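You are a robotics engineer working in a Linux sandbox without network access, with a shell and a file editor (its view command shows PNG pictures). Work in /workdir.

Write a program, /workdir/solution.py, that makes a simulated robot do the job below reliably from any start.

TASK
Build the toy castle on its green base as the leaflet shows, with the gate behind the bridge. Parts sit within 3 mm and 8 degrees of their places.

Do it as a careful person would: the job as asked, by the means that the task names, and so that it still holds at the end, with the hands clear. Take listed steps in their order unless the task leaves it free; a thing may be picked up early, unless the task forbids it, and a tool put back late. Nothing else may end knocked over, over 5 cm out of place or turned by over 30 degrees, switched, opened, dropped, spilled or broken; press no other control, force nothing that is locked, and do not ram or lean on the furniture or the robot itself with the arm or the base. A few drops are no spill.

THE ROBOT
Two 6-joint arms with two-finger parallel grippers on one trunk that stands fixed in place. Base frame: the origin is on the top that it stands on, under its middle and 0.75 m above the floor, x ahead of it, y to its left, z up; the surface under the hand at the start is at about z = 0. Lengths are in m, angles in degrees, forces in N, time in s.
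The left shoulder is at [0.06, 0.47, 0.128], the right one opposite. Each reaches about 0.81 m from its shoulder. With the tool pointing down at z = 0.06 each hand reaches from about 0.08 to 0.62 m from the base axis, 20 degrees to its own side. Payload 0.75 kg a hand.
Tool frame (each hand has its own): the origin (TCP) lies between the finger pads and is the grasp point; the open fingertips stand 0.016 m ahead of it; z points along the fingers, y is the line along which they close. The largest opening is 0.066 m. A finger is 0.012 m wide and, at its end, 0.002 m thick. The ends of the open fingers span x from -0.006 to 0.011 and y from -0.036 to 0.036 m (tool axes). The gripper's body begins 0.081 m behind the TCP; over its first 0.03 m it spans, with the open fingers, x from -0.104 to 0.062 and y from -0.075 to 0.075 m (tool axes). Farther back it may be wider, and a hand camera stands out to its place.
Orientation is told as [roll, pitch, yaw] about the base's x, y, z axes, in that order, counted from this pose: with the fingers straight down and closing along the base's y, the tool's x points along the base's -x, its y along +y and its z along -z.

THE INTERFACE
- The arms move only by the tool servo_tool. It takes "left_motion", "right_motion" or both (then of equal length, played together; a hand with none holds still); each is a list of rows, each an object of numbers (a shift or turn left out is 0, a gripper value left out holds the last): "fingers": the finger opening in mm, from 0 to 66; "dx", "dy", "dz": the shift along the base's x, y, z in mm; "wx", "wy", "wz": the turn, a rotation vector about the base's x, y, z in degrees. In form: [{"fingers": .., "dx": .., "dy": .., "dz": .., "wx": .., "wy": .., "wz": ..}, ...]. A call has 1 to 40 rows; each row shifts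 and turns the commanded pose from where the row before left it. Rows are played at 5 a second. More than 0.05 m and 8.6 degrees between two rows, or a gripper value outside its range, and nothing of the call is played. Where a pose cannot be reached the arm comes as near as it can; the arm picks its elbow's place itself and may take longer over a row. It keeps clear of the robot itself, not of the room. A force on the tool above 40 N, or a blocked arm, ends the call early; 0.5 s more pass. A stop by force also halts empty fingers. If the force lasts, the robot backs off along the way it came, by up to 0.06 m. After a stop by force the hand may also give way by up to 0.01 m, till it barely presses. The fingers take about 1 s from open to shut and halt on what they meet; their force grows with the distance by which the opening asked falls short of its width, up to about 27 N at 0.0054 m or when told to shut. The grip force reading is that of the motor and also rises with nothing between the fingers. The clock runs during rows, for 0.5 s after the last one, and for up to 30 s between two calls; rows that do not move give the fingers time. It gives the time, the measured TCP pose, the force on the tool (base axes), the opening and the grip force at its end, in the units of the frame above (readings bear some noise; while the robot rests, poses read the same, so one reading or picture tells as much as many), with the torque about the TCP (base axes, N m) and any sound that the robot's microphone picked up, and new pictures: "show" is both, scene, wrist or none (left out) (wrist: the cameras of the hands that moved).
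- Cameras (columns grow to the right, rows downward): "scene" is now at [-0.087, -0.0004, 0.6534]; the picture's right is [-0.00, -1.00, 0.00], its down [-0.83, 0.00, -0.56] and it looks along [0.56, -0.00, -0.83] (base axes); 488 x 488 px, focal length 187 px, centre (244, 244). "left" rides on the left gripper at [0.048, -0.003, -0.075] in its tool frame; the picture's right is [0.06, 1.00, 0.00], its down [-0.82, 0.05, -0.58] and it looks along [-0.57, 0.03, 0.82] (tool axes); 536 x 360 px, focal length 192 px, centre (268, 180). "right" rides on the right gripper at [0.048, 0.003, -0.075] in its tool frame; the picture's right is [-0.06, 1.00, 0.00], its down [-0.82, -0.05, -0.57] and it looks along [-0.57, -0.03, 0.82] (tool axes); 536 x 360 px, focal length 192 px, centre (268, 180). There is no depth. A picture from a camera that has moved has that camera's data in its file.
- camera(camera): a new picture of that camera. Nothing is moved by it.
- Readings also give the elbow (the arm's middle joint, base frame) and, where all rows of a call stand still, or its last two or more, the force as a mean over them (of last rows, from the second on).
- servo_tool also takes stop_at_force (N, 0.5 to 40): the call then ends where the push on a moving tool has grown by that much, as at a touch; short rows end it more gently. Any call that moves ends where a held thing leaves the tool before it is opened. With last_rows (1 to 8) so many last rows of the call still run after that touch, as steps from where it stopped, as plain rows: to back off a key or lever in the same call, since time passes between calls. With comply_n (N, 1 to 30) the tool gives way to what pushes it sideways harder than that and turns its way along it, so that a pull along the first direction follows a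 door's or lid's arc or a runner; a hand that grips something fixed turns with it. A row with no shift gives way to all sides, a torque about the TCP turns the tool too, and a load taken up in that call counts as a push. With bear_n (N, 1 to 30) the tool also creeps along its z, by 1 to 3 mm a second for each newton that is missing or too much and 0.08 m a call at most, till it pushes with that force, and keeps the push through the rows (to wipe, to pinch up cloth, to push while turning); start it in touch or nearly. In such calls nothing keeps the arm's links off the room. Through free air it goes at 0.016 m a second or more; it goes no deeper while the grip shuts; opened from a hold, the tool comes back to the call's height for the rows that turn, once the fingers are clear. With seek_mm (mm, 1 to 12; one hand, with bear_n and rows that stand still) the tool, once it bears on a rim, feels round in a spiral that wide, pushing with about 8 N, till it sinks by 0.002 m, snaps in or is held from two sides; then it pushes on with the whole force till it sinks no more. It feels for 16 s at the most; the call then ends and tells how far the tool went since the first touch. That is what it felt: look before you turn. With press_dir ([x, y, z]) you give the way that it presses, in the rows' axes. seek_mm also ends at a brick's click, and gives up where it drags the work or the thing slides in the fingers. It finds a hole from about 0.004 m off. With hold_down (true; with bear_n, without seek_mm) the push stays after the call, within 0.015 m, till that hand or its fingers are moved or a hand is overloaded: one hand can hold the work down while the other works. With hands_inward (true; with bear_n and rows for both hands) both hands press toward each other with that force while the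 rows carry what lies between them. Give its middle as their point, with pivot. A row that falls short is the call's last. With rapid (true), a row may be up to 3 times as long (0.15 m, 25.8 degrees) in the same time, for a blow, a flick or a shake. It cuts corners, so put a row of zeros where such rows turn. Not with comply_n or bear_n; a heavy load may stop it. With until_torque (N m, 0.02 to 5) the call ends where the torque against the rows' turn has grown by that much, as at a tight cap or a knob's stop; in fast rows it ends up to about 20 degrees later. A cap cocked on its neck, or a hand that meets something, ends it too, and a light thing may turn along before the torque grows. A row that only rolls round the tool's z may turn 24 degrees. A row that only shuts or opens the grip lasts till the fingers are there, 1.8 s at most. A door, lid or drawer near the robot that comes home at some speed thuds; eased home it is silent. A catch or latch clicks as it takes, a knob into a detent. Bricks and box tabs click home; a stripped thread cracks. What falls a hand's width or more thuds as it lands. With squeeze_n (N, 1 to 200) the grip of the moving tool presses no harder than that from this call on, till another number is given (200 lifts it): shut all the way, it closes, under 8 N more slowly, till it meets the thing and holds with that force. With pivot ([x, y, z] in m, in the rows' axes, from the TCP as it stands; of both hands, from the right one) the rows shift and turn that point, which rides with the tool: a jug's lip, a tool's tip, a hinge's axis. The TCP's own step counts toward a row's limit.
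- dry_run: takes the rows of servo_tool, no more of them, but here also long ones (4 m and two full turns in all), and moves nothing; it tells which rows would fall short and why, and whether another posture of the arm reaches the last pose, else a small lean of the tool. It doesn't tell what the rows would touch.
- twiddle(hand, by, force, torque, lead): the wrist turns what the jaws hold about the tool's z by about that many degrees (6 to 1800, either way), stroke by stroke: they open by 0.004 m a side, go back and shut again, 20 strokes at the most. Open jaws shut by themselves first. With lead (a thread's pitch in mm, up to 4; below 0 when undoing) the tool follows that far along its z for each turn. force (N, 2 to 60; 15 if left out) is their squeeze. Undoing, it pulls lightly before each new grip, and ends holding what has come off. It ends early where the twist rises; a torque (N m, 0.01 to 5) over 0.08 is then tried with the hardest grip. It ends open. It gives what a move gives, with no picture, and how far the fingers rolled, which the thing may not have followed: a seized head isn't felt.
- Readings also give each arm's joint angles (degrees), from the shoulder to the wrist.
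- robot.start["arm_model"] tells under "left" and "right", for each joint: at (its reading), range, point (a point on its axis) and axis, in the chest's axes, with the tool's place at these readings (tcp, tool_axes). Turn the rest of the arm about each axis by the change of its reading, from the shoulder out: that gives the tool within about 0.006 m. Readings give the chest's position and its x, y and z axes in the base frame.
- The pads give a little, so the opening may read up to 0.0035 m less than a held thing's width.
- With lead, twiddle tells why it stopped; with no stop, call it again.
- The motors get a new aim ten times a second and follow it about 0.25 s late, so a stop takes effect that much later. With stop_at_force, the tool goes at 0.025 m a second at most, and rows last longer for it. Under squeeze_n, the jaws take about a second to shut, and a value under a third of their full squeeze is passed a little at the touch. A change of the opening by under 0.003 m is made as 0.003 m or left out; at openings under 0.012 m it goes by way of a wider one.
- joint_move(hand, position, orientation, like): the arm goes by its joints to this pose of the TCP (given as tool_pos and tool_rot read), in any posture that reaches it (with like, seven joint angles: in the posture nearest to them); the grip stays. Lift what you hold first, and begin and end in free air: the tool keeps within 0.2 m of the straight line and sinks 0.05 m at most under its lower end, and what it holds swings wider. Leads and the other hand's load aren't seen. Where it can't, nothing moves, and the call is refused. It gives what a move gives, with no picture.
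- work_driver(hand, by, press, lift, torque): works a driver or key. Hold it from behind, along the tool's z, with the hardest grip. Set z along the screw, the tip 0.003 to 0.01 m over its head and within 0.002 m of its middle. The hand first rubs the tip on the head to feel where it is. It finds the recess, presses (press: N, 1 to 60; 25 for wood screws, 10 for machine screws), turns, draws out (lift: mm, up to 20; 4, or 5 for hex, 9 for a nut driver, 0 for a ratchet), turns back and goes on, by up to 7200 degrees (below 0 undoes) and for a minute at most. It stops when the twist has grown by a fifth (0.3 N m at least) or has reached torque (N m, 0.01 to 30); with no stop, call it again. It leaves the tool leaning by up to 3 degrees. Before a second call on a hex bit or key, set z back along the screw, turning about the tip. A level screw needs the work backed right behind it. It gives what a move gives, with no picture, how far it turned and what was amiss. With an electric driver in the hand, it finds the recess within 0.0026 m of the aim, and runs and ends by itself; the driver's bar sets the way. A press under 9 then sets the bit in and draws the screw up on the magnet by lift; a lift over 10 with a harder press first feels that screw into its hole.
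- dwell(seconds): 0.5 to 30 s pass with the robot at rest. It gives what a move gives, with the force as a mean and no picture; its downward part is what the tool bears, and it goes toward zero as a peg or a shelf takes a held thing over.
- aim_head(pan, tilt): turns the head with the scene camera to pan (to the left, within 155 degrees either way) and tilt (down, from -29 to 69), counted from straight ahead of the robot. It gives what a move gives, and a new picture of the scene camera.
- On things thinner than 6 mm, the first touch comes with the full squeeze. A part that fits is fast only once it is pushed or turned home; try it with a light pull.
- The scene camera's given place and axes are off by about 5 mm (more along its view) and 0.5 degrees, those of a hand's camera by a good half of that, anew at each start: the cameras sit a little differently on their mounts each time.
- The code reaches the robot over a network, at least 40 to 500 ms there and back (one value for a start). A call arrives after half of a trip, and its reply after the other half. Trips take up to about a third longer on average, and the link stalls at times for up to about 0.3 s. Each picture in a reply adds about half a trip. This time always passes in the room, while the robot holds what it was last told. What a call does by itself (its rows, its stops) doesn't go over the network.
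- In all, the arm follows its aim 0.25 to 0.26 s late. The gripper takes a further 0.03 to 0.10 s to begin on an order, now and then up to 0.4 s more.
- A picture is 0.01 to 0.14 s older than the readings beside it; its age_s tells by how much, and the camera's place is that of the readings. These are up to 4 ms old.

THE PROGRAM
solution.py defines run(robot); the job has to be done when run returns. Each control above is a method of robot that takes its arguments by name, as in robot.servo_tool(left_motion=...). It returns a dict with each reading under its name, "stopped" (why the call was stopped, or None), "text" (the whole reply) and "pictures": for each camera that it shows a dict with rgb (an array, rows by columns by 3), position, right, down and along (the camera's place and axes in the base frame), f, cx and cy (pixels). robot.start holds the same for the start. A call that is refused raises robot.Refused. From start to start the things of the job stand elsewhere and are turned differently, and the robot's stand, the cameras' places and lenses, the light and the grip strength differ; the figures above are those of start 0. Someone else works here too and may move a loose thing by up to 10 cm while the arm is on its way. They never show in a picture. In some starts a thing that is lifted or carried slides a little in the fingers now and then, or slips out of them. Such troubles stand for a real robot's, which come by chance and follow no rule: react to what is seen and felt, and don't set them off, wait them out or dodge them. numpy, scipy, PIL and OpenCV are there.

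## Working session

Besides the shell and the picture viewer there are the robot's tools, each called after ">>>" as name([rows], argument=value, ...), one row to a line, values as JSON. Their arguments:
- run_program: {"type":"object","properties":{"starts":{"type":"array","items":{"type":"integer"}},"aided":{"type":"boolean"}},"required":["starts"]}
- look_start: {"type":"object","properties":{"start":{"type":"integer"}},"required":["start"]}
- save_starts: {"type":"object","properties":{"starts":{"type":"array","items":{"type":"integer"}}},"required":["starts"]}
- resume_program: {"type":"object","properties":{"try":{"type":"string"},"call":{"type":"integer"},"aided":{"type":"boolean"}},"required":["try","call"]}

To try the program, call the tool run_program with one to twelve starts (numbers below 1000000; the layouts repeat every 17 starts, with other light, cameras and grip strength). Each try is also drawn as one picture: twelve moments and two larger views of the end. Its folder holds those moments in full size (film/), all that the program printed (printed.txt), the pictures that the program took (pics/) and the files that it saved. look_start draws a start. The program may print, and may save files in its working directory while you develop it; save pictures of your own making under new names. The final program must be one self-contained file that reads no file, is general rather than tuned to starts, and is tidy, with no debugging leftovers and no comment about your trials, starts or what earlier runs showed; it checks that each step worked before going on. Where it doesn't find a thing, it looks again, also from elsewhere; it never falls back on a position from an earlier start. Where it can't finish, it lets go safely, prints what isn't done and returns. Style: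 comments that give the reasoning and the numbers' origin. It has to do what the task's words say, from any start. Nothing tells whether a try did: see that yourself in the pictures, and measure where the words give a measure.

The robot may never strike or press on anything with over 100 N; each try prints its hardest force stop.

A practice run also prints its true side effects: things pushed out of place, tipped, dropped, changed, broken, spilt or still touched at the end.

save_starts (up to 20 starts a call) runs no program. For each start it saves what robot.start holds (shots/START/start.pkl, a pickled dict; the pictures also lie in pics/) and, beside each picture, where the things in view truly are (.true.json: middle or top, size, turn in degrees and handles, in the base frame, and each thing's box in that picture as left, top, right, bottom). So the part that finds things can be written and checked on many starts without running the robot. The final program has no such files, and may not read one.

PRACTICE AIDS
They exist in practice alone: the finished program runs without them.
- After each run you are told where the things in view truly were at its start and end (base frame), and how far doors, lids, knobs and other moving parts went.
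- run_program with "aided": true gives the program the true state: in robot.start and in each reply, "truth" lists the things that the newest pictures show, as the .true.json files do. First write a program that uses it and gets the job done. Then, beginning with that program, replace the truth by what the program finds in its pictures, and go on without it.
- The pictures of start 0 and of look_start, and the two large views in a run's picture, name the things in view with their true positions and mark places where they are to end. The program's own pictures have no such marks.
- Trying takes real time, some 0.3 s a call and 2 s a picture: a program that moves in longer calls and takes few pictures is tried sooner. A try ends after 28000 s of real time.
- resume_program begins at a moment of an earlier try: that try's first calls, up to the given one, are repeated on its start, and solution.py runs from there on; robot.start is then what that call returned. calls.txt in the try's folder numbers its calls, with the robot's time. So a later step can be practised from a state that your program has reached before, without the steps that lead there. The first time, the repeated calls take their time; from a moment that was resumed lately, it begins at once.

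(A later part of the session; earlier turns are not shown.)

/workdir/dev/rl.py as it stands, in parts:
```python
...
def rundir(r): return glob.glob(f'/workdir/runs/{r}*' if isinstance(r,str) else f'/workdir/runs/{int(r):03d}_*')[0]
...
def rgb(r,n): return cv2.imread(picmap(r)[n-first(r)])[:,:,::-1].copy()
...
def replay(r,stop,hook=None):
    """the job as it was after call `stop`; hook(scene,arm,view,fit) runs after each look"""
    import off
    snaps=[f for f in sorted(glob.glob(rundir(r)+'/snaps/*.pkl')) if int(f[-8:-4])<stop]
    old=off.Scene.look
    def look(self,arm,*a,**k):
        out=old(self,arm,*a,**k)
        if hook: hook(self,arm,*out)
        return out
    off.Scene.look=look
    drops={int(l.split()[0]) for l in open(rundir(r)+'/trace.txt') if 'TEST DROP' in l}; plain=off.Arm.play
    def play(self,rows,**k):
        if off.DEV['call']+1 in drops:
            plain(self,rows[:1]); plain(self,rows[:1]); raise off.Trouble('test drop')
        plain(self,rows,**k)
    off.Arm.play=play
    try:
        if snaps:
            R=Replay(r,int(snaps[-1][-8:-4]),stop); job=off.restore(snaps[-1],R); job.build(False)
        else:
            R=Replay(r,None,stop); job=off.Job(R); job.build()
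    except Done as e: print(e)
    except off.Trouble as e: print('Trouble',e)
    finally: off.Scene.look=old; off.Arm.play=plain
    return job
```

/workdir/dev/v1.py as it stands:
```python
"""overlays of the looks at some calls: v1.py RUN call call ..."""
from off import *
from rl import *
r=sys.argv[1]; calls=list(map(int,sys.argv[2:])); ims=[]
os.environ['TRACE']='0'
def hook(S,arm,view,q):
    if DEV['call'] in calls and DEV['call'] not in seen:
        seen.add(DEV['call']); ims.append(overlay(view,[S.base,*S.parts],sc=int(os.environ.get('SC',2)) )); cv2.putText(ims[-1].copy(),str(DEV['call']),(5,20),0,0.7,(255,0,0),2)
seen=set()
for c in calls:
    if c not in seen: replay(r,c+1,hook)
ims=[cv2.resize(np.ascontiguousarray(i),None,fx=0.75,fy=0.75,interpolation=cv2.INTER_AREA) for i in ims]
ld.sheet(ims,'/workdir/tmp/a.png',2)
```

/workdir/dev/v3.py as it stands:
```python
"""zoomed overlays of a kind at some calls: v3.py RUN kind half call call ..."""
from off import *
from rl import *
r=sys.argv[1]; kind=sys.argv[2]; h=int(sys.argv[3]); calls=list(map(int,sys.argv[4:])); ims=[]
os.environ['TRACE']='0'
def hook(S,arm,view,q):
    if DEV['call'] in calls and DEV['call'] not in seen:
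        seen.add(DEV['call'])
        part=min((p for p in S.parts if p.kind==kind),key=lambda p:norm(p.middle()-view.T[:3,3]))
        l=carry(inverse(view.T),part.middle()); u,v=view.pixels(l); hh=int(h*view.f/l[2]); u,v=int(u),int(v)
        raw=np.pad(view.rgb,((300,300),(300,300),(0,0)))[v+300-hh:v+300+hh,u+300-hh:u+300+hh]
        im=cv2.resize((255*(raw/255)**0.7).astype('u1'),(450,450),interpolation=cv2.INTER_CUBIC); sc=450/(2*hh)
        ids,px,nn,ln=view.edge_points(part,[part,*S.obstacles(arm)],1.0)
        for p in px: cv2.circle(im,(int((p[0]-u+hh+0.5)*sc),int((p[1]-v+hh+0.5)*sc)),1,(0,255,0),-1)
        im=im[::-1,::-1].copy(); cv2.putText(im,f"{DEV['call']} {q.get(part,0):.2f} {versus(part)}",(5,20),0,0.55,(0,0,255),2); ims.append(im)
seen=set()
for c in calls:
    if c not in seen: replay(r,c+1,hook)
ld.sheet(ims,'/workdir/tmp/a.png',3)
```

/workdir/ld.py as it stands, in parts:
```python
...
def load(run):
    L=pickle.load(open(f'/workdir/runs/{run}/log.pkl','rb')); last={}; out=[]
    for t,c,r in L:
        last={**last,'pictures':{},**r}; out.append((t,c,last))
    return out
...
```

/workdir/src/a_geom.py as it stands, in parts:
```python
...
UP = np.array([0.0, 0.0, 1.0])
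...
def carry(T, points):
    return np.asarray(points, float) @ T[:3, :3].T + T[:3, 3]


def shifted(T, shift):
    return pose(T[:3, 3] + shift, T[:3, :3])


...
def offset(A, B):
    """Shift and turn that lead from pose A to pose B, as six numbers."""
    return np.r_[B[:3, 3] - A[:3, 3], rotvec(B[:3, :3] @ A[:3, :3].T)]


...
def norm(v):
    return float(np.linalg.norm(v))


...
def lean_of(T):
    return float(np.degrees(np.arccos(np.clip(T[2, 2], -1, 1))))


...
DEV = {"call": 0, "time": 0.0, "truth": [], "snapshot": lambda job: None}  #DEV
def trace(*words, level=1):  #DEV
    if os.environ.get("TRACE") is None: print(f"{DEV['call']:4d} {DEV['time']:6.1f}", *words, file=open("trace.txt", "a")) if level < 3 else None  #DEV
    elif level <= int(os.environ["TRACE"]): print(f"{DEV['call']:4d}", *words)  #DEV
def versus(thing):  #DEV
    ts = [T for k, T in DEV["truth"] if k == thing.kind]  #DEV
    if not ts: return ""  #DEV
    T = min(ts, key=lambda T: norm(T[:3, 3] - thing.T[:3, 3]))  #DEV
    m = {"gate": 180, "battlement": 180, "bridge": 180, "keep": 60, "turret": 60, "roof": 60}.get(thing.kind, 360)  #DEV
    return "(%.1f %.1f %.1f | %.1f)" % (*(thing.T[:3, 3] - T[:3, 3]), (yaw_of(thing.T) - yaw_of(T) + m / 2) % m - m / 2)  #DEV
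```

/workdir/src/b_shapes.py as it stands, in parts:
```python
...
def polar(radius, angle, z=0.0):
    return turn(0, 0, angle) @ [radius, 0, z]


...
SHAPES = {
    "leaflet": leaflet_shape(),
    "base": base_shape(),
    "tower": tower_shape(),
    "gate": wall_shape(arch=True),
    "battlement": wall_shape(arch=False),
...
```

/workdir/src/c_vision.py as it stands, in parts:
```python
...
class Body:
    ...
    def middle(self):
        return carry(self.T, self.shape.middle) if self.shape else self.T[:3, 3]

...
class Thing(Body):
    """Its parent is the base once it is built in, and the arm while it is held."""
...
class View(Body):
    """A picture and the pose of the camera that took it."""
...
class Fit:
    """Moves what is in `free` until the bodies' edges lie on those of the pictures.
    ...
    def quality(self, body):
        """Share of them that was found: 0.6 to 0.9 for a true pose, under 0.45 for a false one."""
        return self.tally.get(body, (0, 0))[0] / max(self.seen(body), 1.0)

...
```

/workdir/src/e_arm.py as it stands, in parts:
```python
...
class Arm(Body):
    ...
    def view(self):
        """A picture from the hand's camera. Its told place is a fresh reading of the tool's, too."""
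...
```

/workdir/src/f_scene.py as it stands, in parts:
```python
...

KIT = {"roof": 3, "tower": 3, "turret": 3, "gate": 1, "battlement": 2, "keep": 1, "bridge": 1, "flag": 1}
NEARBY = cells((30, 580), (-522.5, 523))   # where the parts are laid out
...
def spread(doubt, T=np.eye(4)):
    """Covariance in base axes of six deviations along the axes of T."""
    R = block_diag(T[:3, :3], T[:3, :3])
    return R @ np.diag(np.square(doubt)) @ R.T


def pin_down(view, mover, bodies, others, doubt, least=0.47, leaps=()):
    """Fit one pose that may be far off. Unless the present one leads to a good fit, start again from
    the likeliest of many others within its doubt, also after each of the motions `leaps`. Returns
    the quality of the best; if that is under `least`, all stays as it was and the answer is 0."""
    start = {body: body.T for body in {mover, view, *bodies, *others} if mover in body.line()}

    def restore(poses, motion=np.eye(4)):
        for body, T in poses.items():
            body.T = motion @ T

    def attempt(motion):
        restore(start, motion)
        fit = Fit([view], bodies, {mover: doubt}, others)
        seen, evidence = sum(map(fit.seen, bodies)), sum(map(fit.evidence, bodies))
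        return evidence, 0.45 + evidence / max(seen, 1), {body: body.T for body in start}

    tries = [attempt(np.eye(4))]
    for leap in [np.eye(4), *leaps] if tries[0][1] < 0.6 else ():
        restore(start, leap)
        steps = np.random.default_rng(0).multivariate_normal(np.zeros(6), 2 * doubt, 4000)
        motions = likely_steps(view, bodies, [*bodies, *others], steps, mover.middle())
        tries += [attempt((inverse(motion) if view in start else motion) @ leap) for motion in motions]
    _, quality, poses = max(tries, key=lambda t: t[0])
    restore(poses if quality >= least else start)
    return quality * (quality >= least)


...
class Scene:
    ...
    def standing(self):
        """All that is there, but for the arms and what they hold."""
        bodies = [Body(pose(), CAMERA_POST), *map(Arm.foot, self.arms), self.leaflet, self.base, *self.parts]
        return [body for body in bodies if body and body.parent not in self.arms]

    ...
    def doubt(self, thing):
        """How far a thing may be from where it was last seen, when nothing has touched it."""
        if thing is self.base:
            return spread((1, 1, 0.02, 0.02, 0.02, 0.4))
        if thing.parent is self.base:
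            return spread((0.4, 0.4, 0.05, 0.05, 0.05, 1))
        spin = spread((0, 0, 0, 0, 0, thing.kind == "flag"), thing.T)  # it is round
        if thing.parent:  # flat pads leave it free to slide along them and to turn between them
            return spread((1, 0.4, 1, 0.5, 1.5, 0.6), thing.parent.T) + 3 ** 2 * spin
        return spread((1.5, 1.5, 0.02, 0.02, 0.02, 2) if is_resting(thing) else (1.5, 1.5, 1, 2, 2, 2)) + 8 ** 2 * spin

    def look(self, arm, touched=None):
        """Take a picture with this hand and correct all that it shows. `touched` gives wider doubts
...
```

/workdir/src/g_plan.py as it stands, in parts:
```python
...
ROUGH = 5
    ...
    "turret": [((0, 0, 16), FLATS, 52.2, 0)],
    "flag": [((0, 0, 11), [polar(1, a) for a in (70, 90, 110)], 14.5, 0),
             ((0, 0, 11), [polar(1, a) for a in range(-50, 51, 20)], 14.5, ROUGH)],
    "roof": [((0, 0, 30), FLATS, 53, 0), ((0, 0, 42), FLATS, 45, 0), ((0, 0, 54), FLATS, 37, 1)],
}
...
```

View /workdir/tmp/a.png

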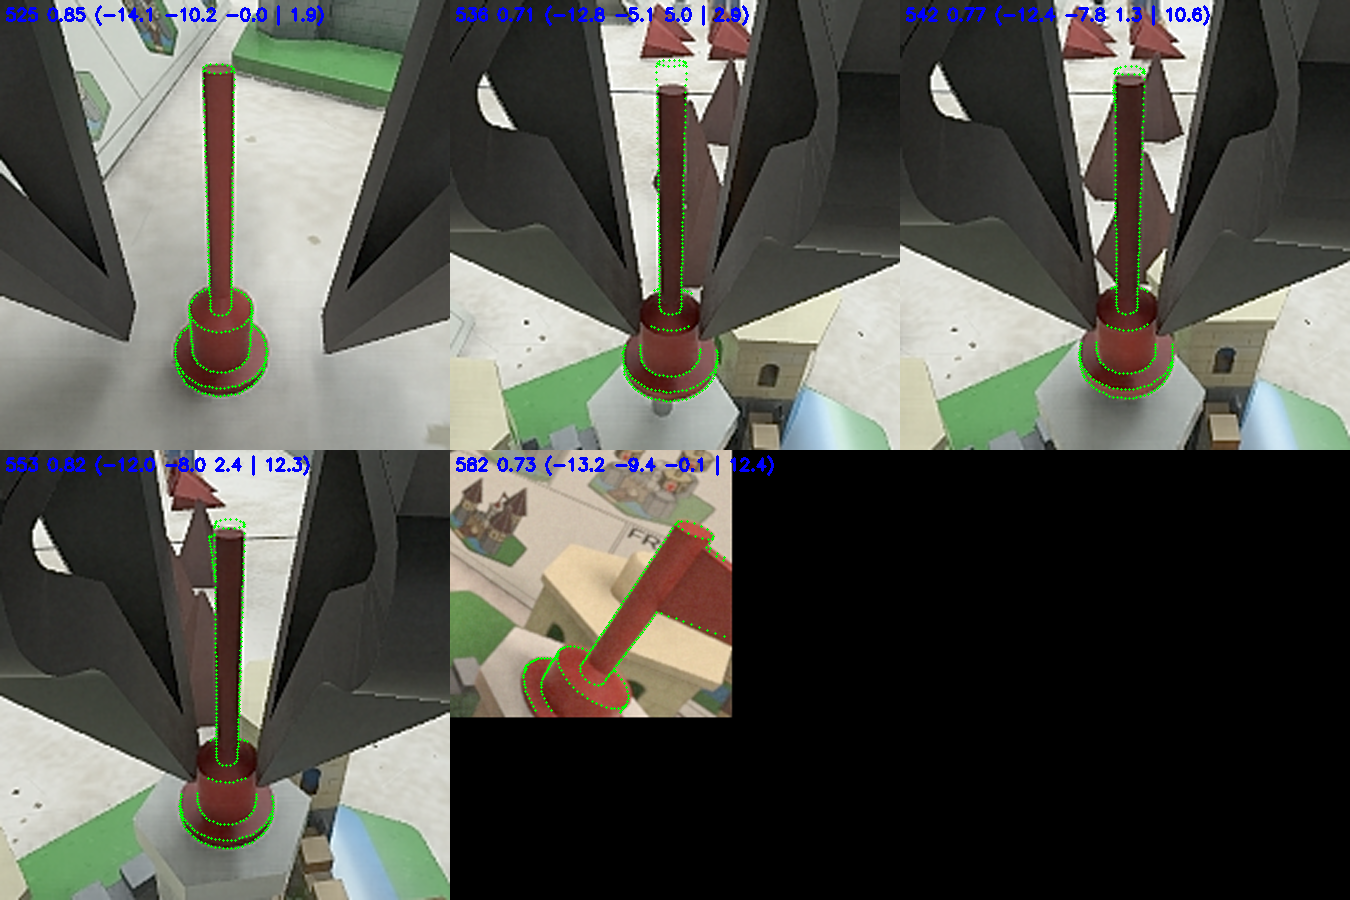

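```bash
cd /workdir && ls runs | tr '\n' ' '; echo; for r in runs/030_*; do echo $r; grep -n "MOVE flag" $r/trace.txt | cut -c1-150; awk '/MOVE flag/{f=1} /MOVE roof/{f=0} f' $r/trace.txt | grep -o "^ *[0-9]* \|flag\*\?:[0-9./]*([^)]*)\|base:[0-9./]*([^)]*)" | tr '\n' ' ' | sed 's/  *\([0-9][0-9][0-9]\)  /\n\1 /g' | grep flag | cut -c1-130; done
```

```text
002_start1 003_start1 004_start1 005_start5 005_start8 006_start3 007_start0 008_start0 009_start0 010_start0 010_start1 011_start1 012_start1 012_start2 012_start3 012_start4 013_start1 014_start1 015_start1 015_start3 015_start8 015_start9 016_start6 017_start7 018_start10 018_start11 019_start12 019_start13 019_start14 019_start15 020_start11 020_start16 021_start11 022_start11 022_start9 023_start18 023_start19 023_start20 023_start22 023_start28 023_start33 024_start19 025_start33 026_start19 026_start20 026_start28 026_start33 027_start19 027_start20 028_start28 029_start28 030_start21 030_start23 030_start24 030_start25 030_start26 030_start27 
runs/030_start21
309: 408  585.9 MOVE flag lean 0>0 start pitch [15. -0.] w 14.5 left direct cost 1.9 from [436.76 331.02   0.  ] to [312.02  15.11 139.93] pitch [15.0
424 base:0.85/501(2.3 4.8 0.0 | 0.2) flag*:0.77/354(1.7 5.7 -0.2 | -0.1)
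426 base:0.82/489(2.3 4.8 0.0 | 0.2) flag*:0.79/344(2.8 4.9 0.8 | 0.1)
433 base:0.94/497(2.3 4.8 0.0 | 0.2) flag*:0.75/333(2.4 4.2 0.6 | 0.1)
437 base:0.92/522(2.3 4.8 0.0 | 0.2) flag:0.72/148(2.9 5.2 -0.1 | -0.9)
runs/030_start23
412: 516  821.7 MOVE flag lean 0>0 start pitch [15.  0.] w 14.5 left direct cost 2.0 from [436.31 315.47  -0.  ] to [341.07   6.84 139.92] pitch [15.0
536 base:0.92/547(-13.3 -8.7 0.0 | 0.4) flag*:0.71/281(-12.8 -5.1 5.0 | 2.9)
538 base:0.94/499(-13.2 -8.7 0.0 | 0.5) flag*:0.73/240(-12.0 -9.7 2.3 | 5.5)
542 base:0.94/537(-13.1 -8.7 0.0 | 0.5) flag*:0.77/263(-12.4 -7.8 1.3 | 10.6)
548 base:0.94/490(-13.2 -8.8 0.0 | 0.5) flag*:0.71/238(-13.0 -8.3 2.4 | 13.0)
553 base:0.96/425(-13.5 -9.0 0.0 | 0.5) flag*:0.82/263(-12.0 -8.0 2.4 | 12.3)
557 base:0.89/478(-13.3 -8.8 0.0 | 0.5) flag:0.83/146(-12.8 -9.8 -0.1 | 12.3)
runs/030_start24
358: 458  750.4 MOVE flag lean 0>0 start pitch [22.5  0. ] w 14.5 left direct cost 2.2 from [531.29 210.79   0.  ] to [354.23  11.33 139.9 ] pitch [22
474 base:0.94/470(5.5 3.8 0.0 | -0.4) flag*:0.87/412(5.3 4.4 0.7 | -1.1)
476 base:0.91/436(6.0 3.8 0.0 | -0.2) flag*:0.84/408(6.8 4.0 0.3 | -1.5)
481 base:0.98/471(6.0 3.5 0.0 | -0.3) flag*:0.84/400(6.4 4.2 0.9 | -0.8)
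485 base:0.93/450(6.1 3.7 0.0 | -0.2) flag:0.74/199(6.6 4.0 -0.1 | -0.4)
runs/030_start25
361: 451  713.9 MOVE flag lean 0>0 start pitch [15.  0.] w 14.5 left direct cost 2.0 from [420.32 297.1   -0.  ] to [305.52  16.73 139.96] pitch [15.0
466 base:0.94/546(-5.8 3.7 0.1 | -0.4) flag*:0.71/293(-5.7 4.3 0.5 | 2.9)
468 base:0.98/547(-5.6 3.7 0.1 | -0.2) flag*:0.79/295(-5.3 3.3 -0.3 | 4.3)
472 base:0.97/531(-5.5 3.6 0.1 | -0.2) flag*:0.75/290(-5.9 4.4 0.2 | 1.9)
476 base:0.88/526(-5.5 3.8 0.1 | -0.2) flag:0.76/167(-5.6 3.2 -0.1 | 0.9)
runs/030_start26
321: 411  734.1 MOVE flag lean 0>0 start pitch [14.99 -0.  ] w 14.5 left direct cost 1.9 from [527.65 273.2   -0.  ] to [326.23  13.82 140.05] pitch [
426 base:0.92/494(6.7 -0.6 0.1 | -0.6) flag*:0.81/370(6.7 0.4 0.1 | -1.0)
428 base:0.95/476(6.7 -0.6 0.1 | -0.5) flag*:0.85/383(7.5 -0.9 1.2 | -0.8)
431 base:0.96/483(6.7 -0.6 0.1 | -0.5) flag*:0.82/367(7.8 -0.9 0.9 | -0.8)
435 base:0.90/525(7.2 -0.3 0.1 | -0.4) flag:0.67/153(7.1 1.1 -0.1 | 0.6)
runs/030_start27
304: 404  784.2 MOVE flag lean 0>0 start pitch [15.  0.] w 14.5 left direct cost 1.9 from [420.1  301.43   0.  ] to [301.28  15.26 139.93] pitch [15.0
419 base:0.94/511(0.6 0.9 0.0 | -0.1) flag*:0.72/284(1.1 0.4 -0.1 | -4.4)
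421 base:0.96/538(0.6 1.0 0.0 | -0.1) flag*:0.75/281(2.2 0.1 0.6 | -4.1)
425 base:0.96/539(0.6 1.1 0.0 | -0.1) flag*:0.74/295(2.0 -0.5 0.4 | -5.2)
429 base:0.81/535(0.7 1.1 0.0 | -0.2) flag:0.80/151(1.4 0.5 -0.1 | -5.2)
```

```bash
cd /workdir/dev && for p in "030_start21 426" "030_start24 476" "030_start26 428" "030_start25 468" "030_start27 421" "030_start27 429"; do set -- $p; timeout 200 python v3.py $1 flag 50 $2 >/dev/null 2>&1; cp ../tmp/a.png ../tmp/f_$1_$2.png; done; python - <<'EOF'
import cv2,glob,numpy as np
ims=[cv2.imread(f)[:450,:450] for f in sorted(glob.glob('/workdir/tmp/f_030*.png'))]
cv2.imwrite('/workdir/tmp/a.png',np.vstack([np.hstack(ims[:3]),np.hstack(ims[3:6])]))
EOF
```

```text
(no output)
```

View /workdir/tmp/a.png

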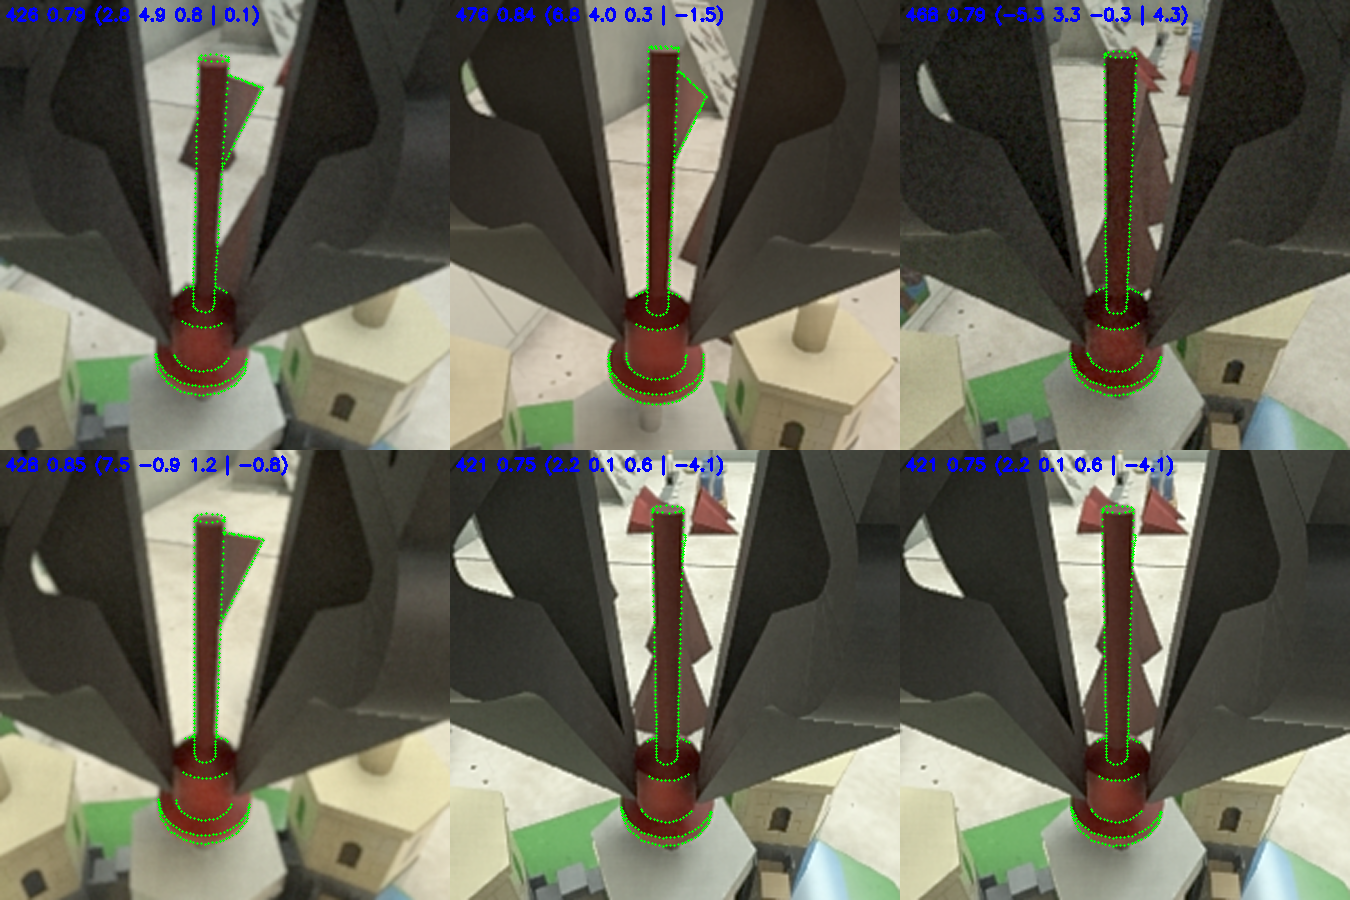

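```bash
cd /workdir/dev && cat > x_conf.py <<'EOF'
"""collect confirm looks: pickle (view, part, others, seat)"""
from off import *
from rl import *
import off,copy
os.environ['TRACE']='0'
out=[]
for r in sys.argv[1:]:
    calls=[int(l.split()[0]) for l in open(rundir(r)+'/trace.txt') if ' sits ' in l]
    firsts=[]; 
    lines=open(rundir(r)+'/trace.txt').read().split('\n')
    cur=None
    for l in lines:
        if 'MOVE' in l: cur=l.split()[3]
        if ' sits ' in l and cur and l.split()[3]==cur: firsts.append((int(l.split()[0]),cur)); cur=None
    for c,kind in firsts:
        def hook(S,arm,view,q):
            if DEV['call']==c:
                part=[p for p in S.parts if p.kind==kind and p.parent is S.base]
                part=min(part,key=lambda p:norm(p.middle()-carry(arm.T,[0,0,60])))
                others=[(b.kind,b.T) for b in [S.base,*S.parts] if b is not part and (b is S.base or b.parent is S.base)]
                out.append(dict(r=r,c=c,kind=kind,T=part.T,vT=view.T,hidden=view.hidden,f=view.f,centre=view.centre,others=others))
        replay(r,c+1,hook)
pickle.dump(out,open('/workdir/tmp/conf.pkl','wb')); print(len(out))
EOF
timeout 580 python x_conf.py 030_start21 030_start25 030_start27 2>&1 | grep -v "^end" | tail
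```

```text
0
```

```bash
cd /workdir/dev && sed -i 's/cur=l.split()\[3\]/cur=l.split()[3]/; s/l.split()\[3\]==cur/l.split()[3]==cur/' x_conf.py && grep " sits \|MOVE" ../runs/030_start21/trace.txt | head -4 | cut -c1-100; python - <<'EOF'
import re
s=open('/workdir/dev/x_conf.py').read()
print(s.count('end'))
EOF
timeout 100 python - <<'EOF'
import sys; sys.path.insert(0,'/workdir/dev')
from off import *
from rl import *
os.environ['TRACE']='0'
def hook(S,arm,view,q): print(DEV['call'])
replay('030_start21',82,hook)
EOF
```

```text
  60   93.8 MOVE tower lean 0>0 start pitch [22.49  0.01] w 52.1 left direct cost 0.9 from [140.71 2
  83  129.7   sits tower [ 0.25 -0.37 -0.02 -0.01  0.01  0.06] (1.5 4.8 -0.0 | 0.2) (2.1 4.4 0.0 | 0
  86  131.3 MOVE tower lean 0>0 start pitch [15.   -0.01] w 52.1 left direct cost 1.3 from [233.99 3
 107  166.4   sits tower [ 0.67 -0.45 -0.05  0.09 -0.12  0.05] (2.0 3.6 -0.0 | 0.3) (1.8 4.3 0.0 | 0
2
65
67
73
75
79
end
```

```bash
cd /workdir/dev && sed -i 's/replay(r,c+1,hook)/replay(r,c,hook)/' x_conf.py v3.py v1.py && (timeout 570 python x_conf.py 030_start21 030_start25 030_start27 2>&1 | grep -v "^end" | tail)
```

```text
45
```

```bash
cd /workdir/dev && cat > x_conf2.py <<'EOF'
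from off import *
from rl import *
os.environ['TRACE']='0'
D=pickle.load(open('/workdir/tmp/conf.pkl','rb'))
def mk(d):
    v=View(dict(rgb=rgb(d['r'],d['c']),f=d['f'],cx=d['centre'][0]+.5,cy=d['centre'][1]+.5),d['vT']); v.hidden=d['hidden']
    return v,[Thing(k,T) for k,T in d['others']]
for name,doubt in [('now',(1.5,1.5,.05,.05,.05,3)),('free',(1.5,1.5,1.5,1,1,3))]:
  for dz in (0,3,5):
    res=collections.defaultdict(list)
    for d in D:
        v,others=mk(d); T=shifted(d['T'],-dz*UP); p=Thing(d['kind'],T)
        pin_down(v,p,[p],others,spread(doubt))
        fit=Fit([v],[p],{p:(0.4,0.4,.05,.05,.05,1)},others,(4,2.5,2))
        e=offset(T,p.T); res[d['kind']].append((fit.quality(p),norm(e[:3]),norm(e[3:])))
    print(name,dz,' | '.join(f"{k[:4]} "+' '.join(f"{q:.2f}/{e:.1f}" for q,e,a in v[:4]) for k,v in res.items()))
    print('   passes',sum(q>0.55 and e<2.7 and a<6.5 for v in res.values() for q,e,a in v), 'max e',max(e for v in res.values() for q,e,a in v).__round__(1))
EOF
timeout 500 python x_conf2.py
```

```text
now 0 towe 0.70/0.0 0.75/0.0 0.82/0.0 0.63/0.0 | gate 0.87/0.2 0.79/0.0 0.87/0.0 | batt 0.87/0.0 0.85/0.0 0.80/0.1 0.83/0.0 | keep 0.76/0.0 0.78/0.0 0.82/0.0 | brid 0.89/0.0 0.89/0.1 0.90/0.0 | turr 0.83/0.1 0.83/0.1 0.87/0.1 0.83/0.0 | flag 0.70/0.0 0.73/0.0 0.80/0.0 | roof 0.76/0.0 0.72/0.0 0.65/0.0 0.67/0.0
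   passes 45 max e 0.2
now 3 towe 0.59/2.5 0.66/1.6 0.65/1.6 0.46/1.3 | gate 0.87/1.2 0.74/1.2 0.87/1.1 | batt 0.86/1.2 0.73/2.6 0.80/1.3 0.81/3.1 | keep 0.61/1.9 0.62/1.7 0.69/1.6 | brid 0.66/1.8 0.70/1.7 0.74/1.7 | turr 0.65/2.0 0.62/1.9 0.57/1.5 0.63/1.8 | flag 0.70/1.9 0.69/0.4 0.75/0.4 | roof 0.68/1.3 0.62/1.3 0.53/1.2 0.67/1.4
   passes 41 max e 3.1
now 5 towe 0.52/0.4 0.59/2.7 0.57/2.7 0.42/0.8 | gate 0.72/1.6 0.62/1.9 0.64/1.3 | batt 0.71/1.6 0.56/4.7 0.66/2.1 0.65/5.1 | keep 0.48/3.1 0.51/2.8 0.56/2.8 | brid 0.56/3.1 0.55/3.1 0.59/2.9 | turr 0.54/3.5 0.55/3.1 0.50/2.2 0.55/2.8 | flag 0.71/2.6 0.71/0.4 0.69/0.3 | roof 0.55/2.5 0.48/1.8 0.38/1.7 0.52/2.1
   passes 13 max e 5.1
free 0 towe 0.69/0.2 0.76/0.8 0.81/0.5 0.64/0.2 | gate 0.89/1.7 0.77/0.9 0.91/1.8 | batt 0.88/1.0 0.86/0.2 0.77/0.7 0.86/0.8 | keep 0.75/0.8 0.77/0.6 0.80/0.4 | brid 0.94/1.0 0.88/0.3 0.91/0.1 | turr 0.84/0.6 0.85/1.2 0.87/1.4 0.84/0.4 | flag 0.69/0.2 0.78/0.4 0.81/0.1 | roof 0.78/0.3 0.72/0.2 0.68/0.2 0.69/1.7
   passes 45 max e 1.9
free 3 towe 0.69/3.2 0.76/3.0 0.81/3.1 0.64/3.1 | gate 0.90/3.9 0.77/1.6 0.84/3.4 | batt 0.86/1.7 0.85/2.4 0.82/2.1 0.87/2.4 | keep 0.75/3.7 0.77/3.4 0.82/3.2 | brid 0.76/4.9 0.77/3.6 0.78/3.6 | turr 0.83/3.4 0.83/4.0 0.87/4.2 0.84/3.3 | flag 0.69/1.6 0.67/1.4 0.70/1.1 | roof 0.79/2.6 0.72/2.7 0.66/3.0 0.68/1.5
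   passes 18 max e 4.9
free 5 towe 0.53/6.8 0.75/4.9 0.81/5.1 0.63/5.1 | gate 0.93/3.4 0.76/3.4 0.89/3.5 | batt 0.88/3.6 0.85/6.7 0.83/3.4 0.82/5.6 | keep 0.77/5.5 0.76/5.5 0.82/5.1 | brid 0.76/6.3 0.78/5.3 0.77/5.2 | turr 0.84/5.3 0.84/5.9 0.87/6.2 0.84/5.3 | flag 0.72/2.3 0.68/0.8 0.74/0.9 | roof 0.79/4.5 0.71/4.5 0.66/4.8 0.68/3.2
   passes 3 max e 6.8
```

```bash
cd /workdir && cp -r src old/src_ctx9 && python - <<'EOF'
import re
p='/workdir/src/f_scene.py'; s=open(p).read()
s=s.replace('''    tries = [attempt(np.eye(4))]
    for leap in [np.eye(4), *leaps] if tries[0][1] < 0.6 else ():
''','''    # Most of the flag's edges are its pole's, which fit well even if it has slid or turned.
    tries = [attempt(np.eye(4))]
    for leap in [np.eye(4), *leaps] if tries[0][1] < 0.6 or mover.shape is SHAPES["flag"] else ():
''')
open(p,'w').write(s)
EOF
cd dev; cat > x_flag.py <<'EOF'
from off import *
from rl import *
os.environ['TRACE']='0'
r=sys.argv[1]
def hook(S,arm,view,q):
    f=[p for p in S.parts if p.kind=='flag'][0]
    if f in q and DEV['call']>int(sys.argv[2]): print(DEV['call'],arm.side,'*' if f is arm.held else '',f"{q[f]:.2f}",versus(f),versus(S.base),'lean %.1f'%lean_of(f.T))
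replay(r,int(sys.argv[3]),hook)
EOF
python x_flag.py 030_start23 520 537; sed -i 's/^for name,doubt in .*/D=[d for d in D if d["kind"]=="flag"]\nfor name,doubt in [("free",(1.5,1.5,1.5,1,1,3))]:/' x_conf2.py; python x_conf2.py
```

```text
521 left  0.74 (-14.0 -9.6 -0.0 | 0.1) (-13.5 -9.8 0.0 | 0.4) lean 0.0
525 left  0.85 (-14.1 -10.2 -0.0 | 1.9) (-13.4 -8.6 0.0 | 0.4) lean 0.0
536 left * 0.79 (-12.4 -8.0 1.0 | -2.6) (-13.3 -8.7 0.0 | 0.4) lean 2.2
end
free 0 flag 0.75/0.7 0.79/2.5 0.85/0.2
   passes 3 max e 2.5
free 3 flag 0.76/3.7 0.77/2.4 0.82/3.5
   passes 1 max e 3.7
free 5 flag 0.73/4.4 0.82/4.7 0.87/3.3
   passes 0 max e 4.7
```

```bash
cd /workdir && python - <<'EOF'
p='/workdir/src/f_scene.py'; s=open(p).read()
s=s.replace('''        if thing.parent is self.base:
            return spread((0.4, 0.4, 0.05, 0.05, 0.05, 1))
        spin = spread((0, 0, 0, 0, 0, thing.kind == "flag"), thing.T)  # it is round
        if thing.parent:  # flat pads leave it free to slide along them and to turn between them
            return spread((1, 0.4, 1, 0.5, 1.5, 0.6), thing.parent.T) + 3 ** 2 * spin
''','''        spin = spread((0, 0, 0, 0, 0, thing.kind == "flag"), thing.T)  # it is round
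        if thing.parent is self.base:
            return spread((0.4, 0.4, 0.05, 0.05, 0.05, 1)) + 2 ** 2 * spin
        if thing.parent:  # flat pads leave it free to slide along them and to turn between them
            return spread((1, 0.4, 1, 0.5, 1.5, 0.6), thing.parent.T) + 2 ** 2 * spin
''')
open(p,'w').write(s)
p='/workdir/src/g_plan.py'; s=open(p).read()
s=s.replace('''    "flag": [((0, 0, 11), [polar(1, a) for a in (70, 90, 110)], 14.5, 0),
             ((0, 0, 11), [polar(1, a) for a in range(-50, 51, 20)], 14.5, ROUGH)],
''','''    "flag": [((0, 0, 11), [polar(1, a) for a in (70, 110)], 14.5, 0),  # the camera sees the pennant beside the pole
             ((0, 0, 11), [polar(1, a) for a in (-50, -30, -10, 10, 30, 50, 90)], 14.5, ROUGH)],
''')
open(p,'w').write(s)
EOF
cd dev; cat > x_insp.py <<'EOF'
from off import *
from rl import *
import off,copy
os.environ['TRACE']='0'
for r in sys.argv[1:]:
    snap=int(sorted(glob.glob(rundir(r)+'/snaps/*.pkl'))[-1][-8:-4])
    def hook(S,arm,view,q):
        if DEV['call']>snap:
            words=[]
            for p in S.parts:
                if p in q and p.kind in('roof','flag','gate','battlement','bridge'):
                    c=copy.copy(p); others=[b for b in S.standing() if b is not p]
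                    k=pin_down(view,c,[c],others,spread((1.5,1.5,1.5,1,1,6)),least=0.55); e=offset(p.T,c.T)
                    words.append(f"{p.kind[:4]} {k:.2f}/{norm(e[:3]):.1f}/{norm(e[3:]):.0f}"+(versus(c) if p.kind=='flag' else ''))
            print(r,DEV['call'],arm.side[0],' '.join(words))
    replay(r,10**6,hook)
EOF
timeout 550 python x_insp.py 030_start21 030_start23 030_start24 030_start25 030_start26 030_start27 2>&1 | cut -c1-220
```

```text
030_start21 542 r flag 0.89/0.1/1(2.6 3.0 -0.1 | 1.1) brid 0.88/0.1/0 roof 0.72/0.2/0 roof 0.78/0.2/0 roof 0.83/0.2/0
030_start21 549 l flag 0.82/0.5/1(3.6 3.3 -0.1 | 2.0) brid 0.85/0.1/1 roof 0.71/1.8/0 roof 0.76/1.6/0 roof 0.63/0.4/0
030_start21 550 l flag 0.82/0.4/1(3.7 3.2 -0.1 | 2.1) brid 0.81/0.1/1 roof 0.72/1.6/0 roof 0.73/2.1/1 roof 0.59/0.3/1
030_start21 552 l flag 0.82/3.0/2(2.0 5.5 0.9 | 2.4) brid 0.79/0.1/1 roof 0.82/5.8/22 roof 0.77/1.9/0 roof 0.78/0.3/0
030_start21 555 l gate 0.65/1.1/1 flag 0.72/1.2/1(4.2 3.2 -0.7 | 1.4) brid 0.86/0.9/0 roof 0.87/0.7/0 batt 0.58/3.7/2 roof 0.65/1.9/2 batt 0.59/0.1/0 roof 0.68/0.7/0
030_start21 558 l gate 0.00/0.0/0 flag 0.76/3.1/2(4.1 5.3 1.7 | 5.3) roof 0.70/1.9/2 batt 0.59/2.9/1 roof 0.71/1.1/0 batt 0.69/0.3/1 roof 0.68/0.7/0
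030_start21 559 l gate 0.58/1.4/2 flag 0.78/1.2/2(2.9 2.8 1.1 | 6.6) roof 0.62/1.3/1 roof 0.72/0.9/0 batt 0.62/0.2/0 roof 0.63/0.5/0
030_start21 565 r flag 0.84/0.3/1(3.1 2.5 -0.3 | 2.2) brid 0.81/0.3/0 roof 0.67/0.1/0 roof 0.78/0.4/0 roof 0.93/0.6/1
030_start21 568 r gate 0.59/1.6/2 flag 0.78/0.6/2(3.5 1.7 0.1 | 0.4) roof 0.93/0.3/0 batt 0.80/0.6/0 roof 0.82/0.4/0 roof 0.82/1.5/0
030_start21 569 l 
030_start21 575 l gate 0.71/0.3/1 flag 0.73/0.2/1(3.6 2.3 -0.0 | 3.4) brid 0.85/0.3/1 roof 0.75/2.3/0 roof 0.60/7.8/23 roof 0.71/0.3/0
The castle is built.
030_start23 663 r flag 0.86/0.4/1(-12.5 -11.3 0.2 | 8.4) roof 0.72/1.4/0 brid 0.80/0.2/1 roof 0.69/0.9/0 roof 0.75/0.5/0
030_start23 670 l flag 0.85/0.5/7(-12.0 -11.0 -0.4 | 0.7) roof 0.85/0.3/0 brid 0.83/0.1/0 roof 0.82/0.3/0 roof 0.78/0.6/0
030_start23 671 l flag 0.87/0.4/5(-12.2 -10.7 -0.3 | 0.6) roof 0.85/0.4/0 brid 0.82/0.1/0 roof 0.81/0.2/1 roof 0.77/0.4/0
030_start23 673 l flag 0.83/0.2/4(-12.4 -10.7 -0.2 | 0.6) roof 0.84/0.3/0 brid 0.80/0.1/0 roof 0.88/0.1/0 roof 0.78/0.4/0
030_start23 676 l flag 0.78/0.6/1(-13.0 -10.6 0.0 | 1.9) batt 0.74/0.2/1 gate 0.81/1.3/0 roof 0.84/0.4/0 brid 0.93/0.9/1 roof 0.72/0.2/0 roof 0.96/0.8/0
030_start23 677 l flag 0.78/0.8/6(-13.4 -10.7 -0.1 | -3.9) batt 0.69/0.2/0 gate 0.80/1.3/0 roof 0.85/0.3/0 brid 0.94/1.4/1 roof 0.71/0.2/0 roof 0.96/0.9/0
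030_start23 683 r flag 0.74/0.2/1(-12.5 -11.1 -0.2 | 0.2) roof 0.64/1.0/0 brid 0.75/0.2/1 roof 0.72/0.6/1 roof 0.71/0.1/0
030_start23 686 r flag 0.71/3.2/7(-11.1 -13.6 1.2 | 8.0) gate 0.00/0.0/0 roof 0.80/0.8/0 roof 0.76/1.3/4 batt 0.67/0.3/1 roof 0.71/0.4/0
030_start23 687 l roof 0.76/0.4/0
030_start23 693 l flag 0.81/0.2/0(-12.5 -10.8 -0.2 | 0.3) gate 0.85/0.2/0 roof 0.75/0.5/0 brid 0.85/0.1/0 roof 0.84/0.2/0 roof 0.78/0.4/0
The castle is built.
030_start24 589 r flag 0.95/1.6/1(6.6 4.8 -1.1 | -1.7) brid 0.90/0.1/0 roof 0.86/0.1/0 roof 0.65/0.4/0 roof 0.75/0.3/0
030_start24 596 l flag 0.83/0.4/1(6.3 4.7 -0.1 | 0.3) brid 0.86/0.1/0 roof 0.76/1.3/0 roof 0.81/1.2/0 roof 0.83/0.2/0
030_start24 597 l flag 0.80/0.4/1(6.3 4.7 -0.0 | 0.4) brid 0.83/0.1/0 roof 0.75/1.3/0 roof 0.82/0.7/0 roof 0.82/0.2/0
030_start24 599 l flag 0.83/0.2/0(6.5 4.1 0.1 | 0.3) brid 0.80/0.1/1 roof 0.74/1.0/0 roof 0.64/0.6/0 roof 0.85/0.3/0
030_start24 602 l gate 0.69/1.4/1 flag 0.75/1.2/5(5.1 3.8 0.1 | -5.3) brid 0.85/0.3/0 batt 0.65/0.1/0 batt 0.63/0.1/1 roof 0.76/0.8/0 roof 0.92/0.2/0 roof 0.72/0.5/0
030_start24 603 l gate 0.72/1.5/1 flag 0.74/0.4/1(6.1 4.0 -0.2 | -1.6) brid 0.88/0.4/0 batt 0.69/0.1/0 batt 0.63/0.7/1 roof 0.77/0.7/0 roof 0.90/0.1/0 roof 0.73/0.5/0
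diverged at 604: camera vs dry_run
030_start25 579 r brid 0.78/0.3/1 flag 0.94/1.1/4(-5.5 2.3 -1.0 | -3.3) roof 0.60/2.7/3 roof 0.00/0.0/0 roof 0.62/1.2/1
030_start25 586 l brid 0.81/0.1/1 flag 0.82/1.3/1(-4.8 1.6 -0.5 | -0.9) roof 0.66/0.1/0 roof 0.69/1.0/1 roof 0.75/0.8/0
030_start25 587 l brid 0.81/0.0/0 flag 0.88/1.9/1(-5.0 1.0 -0.8 | -0.8) roof 0.71/0.1/0 roof 0.70/0.8/1 roof 0.76/0.4/0
030_start25 589 l flag 0.81/0.2/0(-5.2 2.5 -0.0 | -0.4) roof 0.79/0.1/0 roof 0.66/0.5/1 roof 0.81/0.9/0
030_start25 592 l gate 0.74/1.3/0 brid 0.81/0.3/1 flag 0.78/0.8/2(-6.2 2.8 -0.0 | -1.5) batt 0.56/0.1/0 roof 0.65/0.2/0 roof 0.81/0.3/0 roof 0.56/2.4/1
030_start25 593 l gate 0.72/1.1/0 brid 0.85/0.1/0 flag 0.81/1.5/2(-6.9 3.0 0.5 | 2.3) batt 0.00/0.0/0 roof 0.68/0.2/0 roof 0.80/0.2/0 roof 0.00/0.0/0
030_start25 599 r flag 0.82/0.6/1(-5.5 3.1 0.2 | -0.8) roof 0.59/3.8/24 roof 0.61/0.1/0 roof 0.66/1.5/1
030_start25 602 r gate 0.00/0.0/0 flag 0.68/1.0/0(-4.8 1.9 0.3 | 0.4) batt 0.63/0.2/0 roof 0.80/2.1/0 roof 0.58/0.9/1 roof 0.67/1.0/1
030_start25 603 l 
030_start25 609 l brid 0.79/0.2/1 flag 0.83/0.8/1(-4.6 2.2 -0.4 | 0.4) roof 0.66/0.1/0 roof 0.74/1.1/1 roof 0.65/0.9/2
030_start25 612 l gate 0.68/0.2/0 brid 0.85/0.5/0 flag 0.84/0.6/1(-5.5 3.2 0.2 | -0.5) batt 0.00/0.0/0 roof 0.66/0.2/0 roof 0.71/0.5/1 roof 0.72/1.1/3
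The castle is built.
030_start26 598 r flag 0.93/0.2/0(4.4 -0.7 -0.1 | -0.3) brid 0.80/0.1/0 roof 0.71/0.3/0 roof 0.67/0.4/0 roof 0.68/0.4/0
030_start26 604 l flag 0.82/4.3/3(8.0 -4.3 -0.3 | -2.0) brid 0.79/0.1/1 roof 0.75/2.6/1 roof 0.62/1.9/1 roof 0.62/0.9/1
030_start26 605 l flag 0.75/0.7/2(5.3 -1.9 0.0 | -0.3) brid 0.78/0.1/1 roof 0.76/2.3/1 roof 0.63/1.2/1 roof 0.60/1.3/2
030_start26 607 l flag 0.79/2.3/2(6.2 -3.2 -0.5 | 3.3) brid 0.77/0.2/1 roof 0.65/1.6/1 roof 0.61/0.9/1 roof 0.87/0.6/0
030_start26 610 l flag 0.75/1.2/1(5.8 -1.3 -0.7 | 1.4) brid 0.85/1.7/1 batt 0.55/0.0/1 gate 0.61/0.9/1 roof 0.74/1.0/0 roof 0.79/0.4/0 roof 0.64/0.7/0
030_start26 613 l flag 0.73/0.8/3(4.8 -1.7 0.7 | 4.2) batt 0.00/0.0/0 batt 0.61/0.4/1 gate 0.00/0.0/0 roof 0.70/1.9/1 roof 0.57/4.4/6 roof 0.60/0.8/0
030_start26 614 l flag 0.74/1.1/3(4.8 -1.8 1.0 | 5.0) batt 0.56/0.1/0 batt 0.60/0.4/0 gate 0.00/0.0/0 roof 0.71/1.7/1 roof 0.59/3.1/6 roof 0.58/0.5/0
030_start26 615 l flag 0.73/1.4/3(4.8 -2.2 1.1 | 4.5) batt 0.00/0.0/0 batt 0.60/0.3/0 gate 0.56/5.0/3 roof 0.73/1.4/1 roof 0.56/2.0/4 roof 0.59/0.2/0
diverged at 616: joint_move vs dry_run
030_start27 817 r flag 0.84/0.3/1(-0.7 -0.9 -0.0 | 1.1) brid 0.80/0.1/0 roof 0.73/0.3/0 roof 0.66/0.7/0 roof 0.81/0.3/0
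030_start27 823 l flag 0.78/1.4/3(1.1 -1.1 -0.3 | -0.2) brid 0.82/0.1/0 roof 0.75/0.5/0 roof 0.77/0.6/0 roof 0.75/0.3/0
030_start27 824 l flag 0.76/1.5/3(1.1 -1.1 -0.1 | -0.7) brid 0.81/0.0/0 roof 0.72/0.4/0 roof 0.78/0.6/1 roof 0.73/0.2/0
030_start27 826 l flag 0.80/0.3/0(-0.4 0.0 0.0 | 0.5) brid 0.81/0.0/0 roof 0.87/6.8/21 roof 0.79/0.1/0 roof 0.87/0.1/0
030_start27 829 l flag 0.86/0.7/1(-1.1 -0.1 0.0 | 1.2) brid 0.88/1.2/1 roof 0.95/0.9/0 roof 0.70/0.9/2 gate 0.72/1.5/1 batt 0.71/1.7/1 roof 0.67/0.3/0
030_start27 830 l flag 0.81/0.2/1(-0.4 -0.2 -0.2 | 1.2) brid 0.91/1.1/1 roof 0.95/0.9/0 roof 0.68/0.8/1 gate 0.73/1.4/1 batt 0.57/2.0/2 roof 0.66/0.3/0
030_start27 836 r flag 0.78/2.1/3(-1.1 -2.3 -0.3 | -3.1) roof 0.58/0.1/0 roof 0.70/0.7/0 roof 0.89/0.7/0
030_start27 839 r flag 0.76/0.4/1(0.1 -0.5 -0.3 | -0.2) roof 0.79/1.1/0 batt 0.72/0.3/0 roof 0.79/0.2/0 gate 0.61/0.6/1 batt 0.63/0.5/2 roof 0.76/1.1/0
030_start27 840 l 
030_start27 846 l flag 0.80/1.7/1(-1.1 0.7 0.2 | 0.5) brid 0.83/0.2/0 roof 0.82/0.9/0 roof 0.75/0.2/0 roof 0.71/0.1/0
030_start27 849 l flag 0.66/2.5/2(-2.4 0.8 0.4 | 1.0) brid 0.74/0.4/2 roof 0.82/1.2/0 roof 0.77/0.6/0 gate 0.58/2.5/1 roof 0.71/1.6/1
The castle is built.
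```

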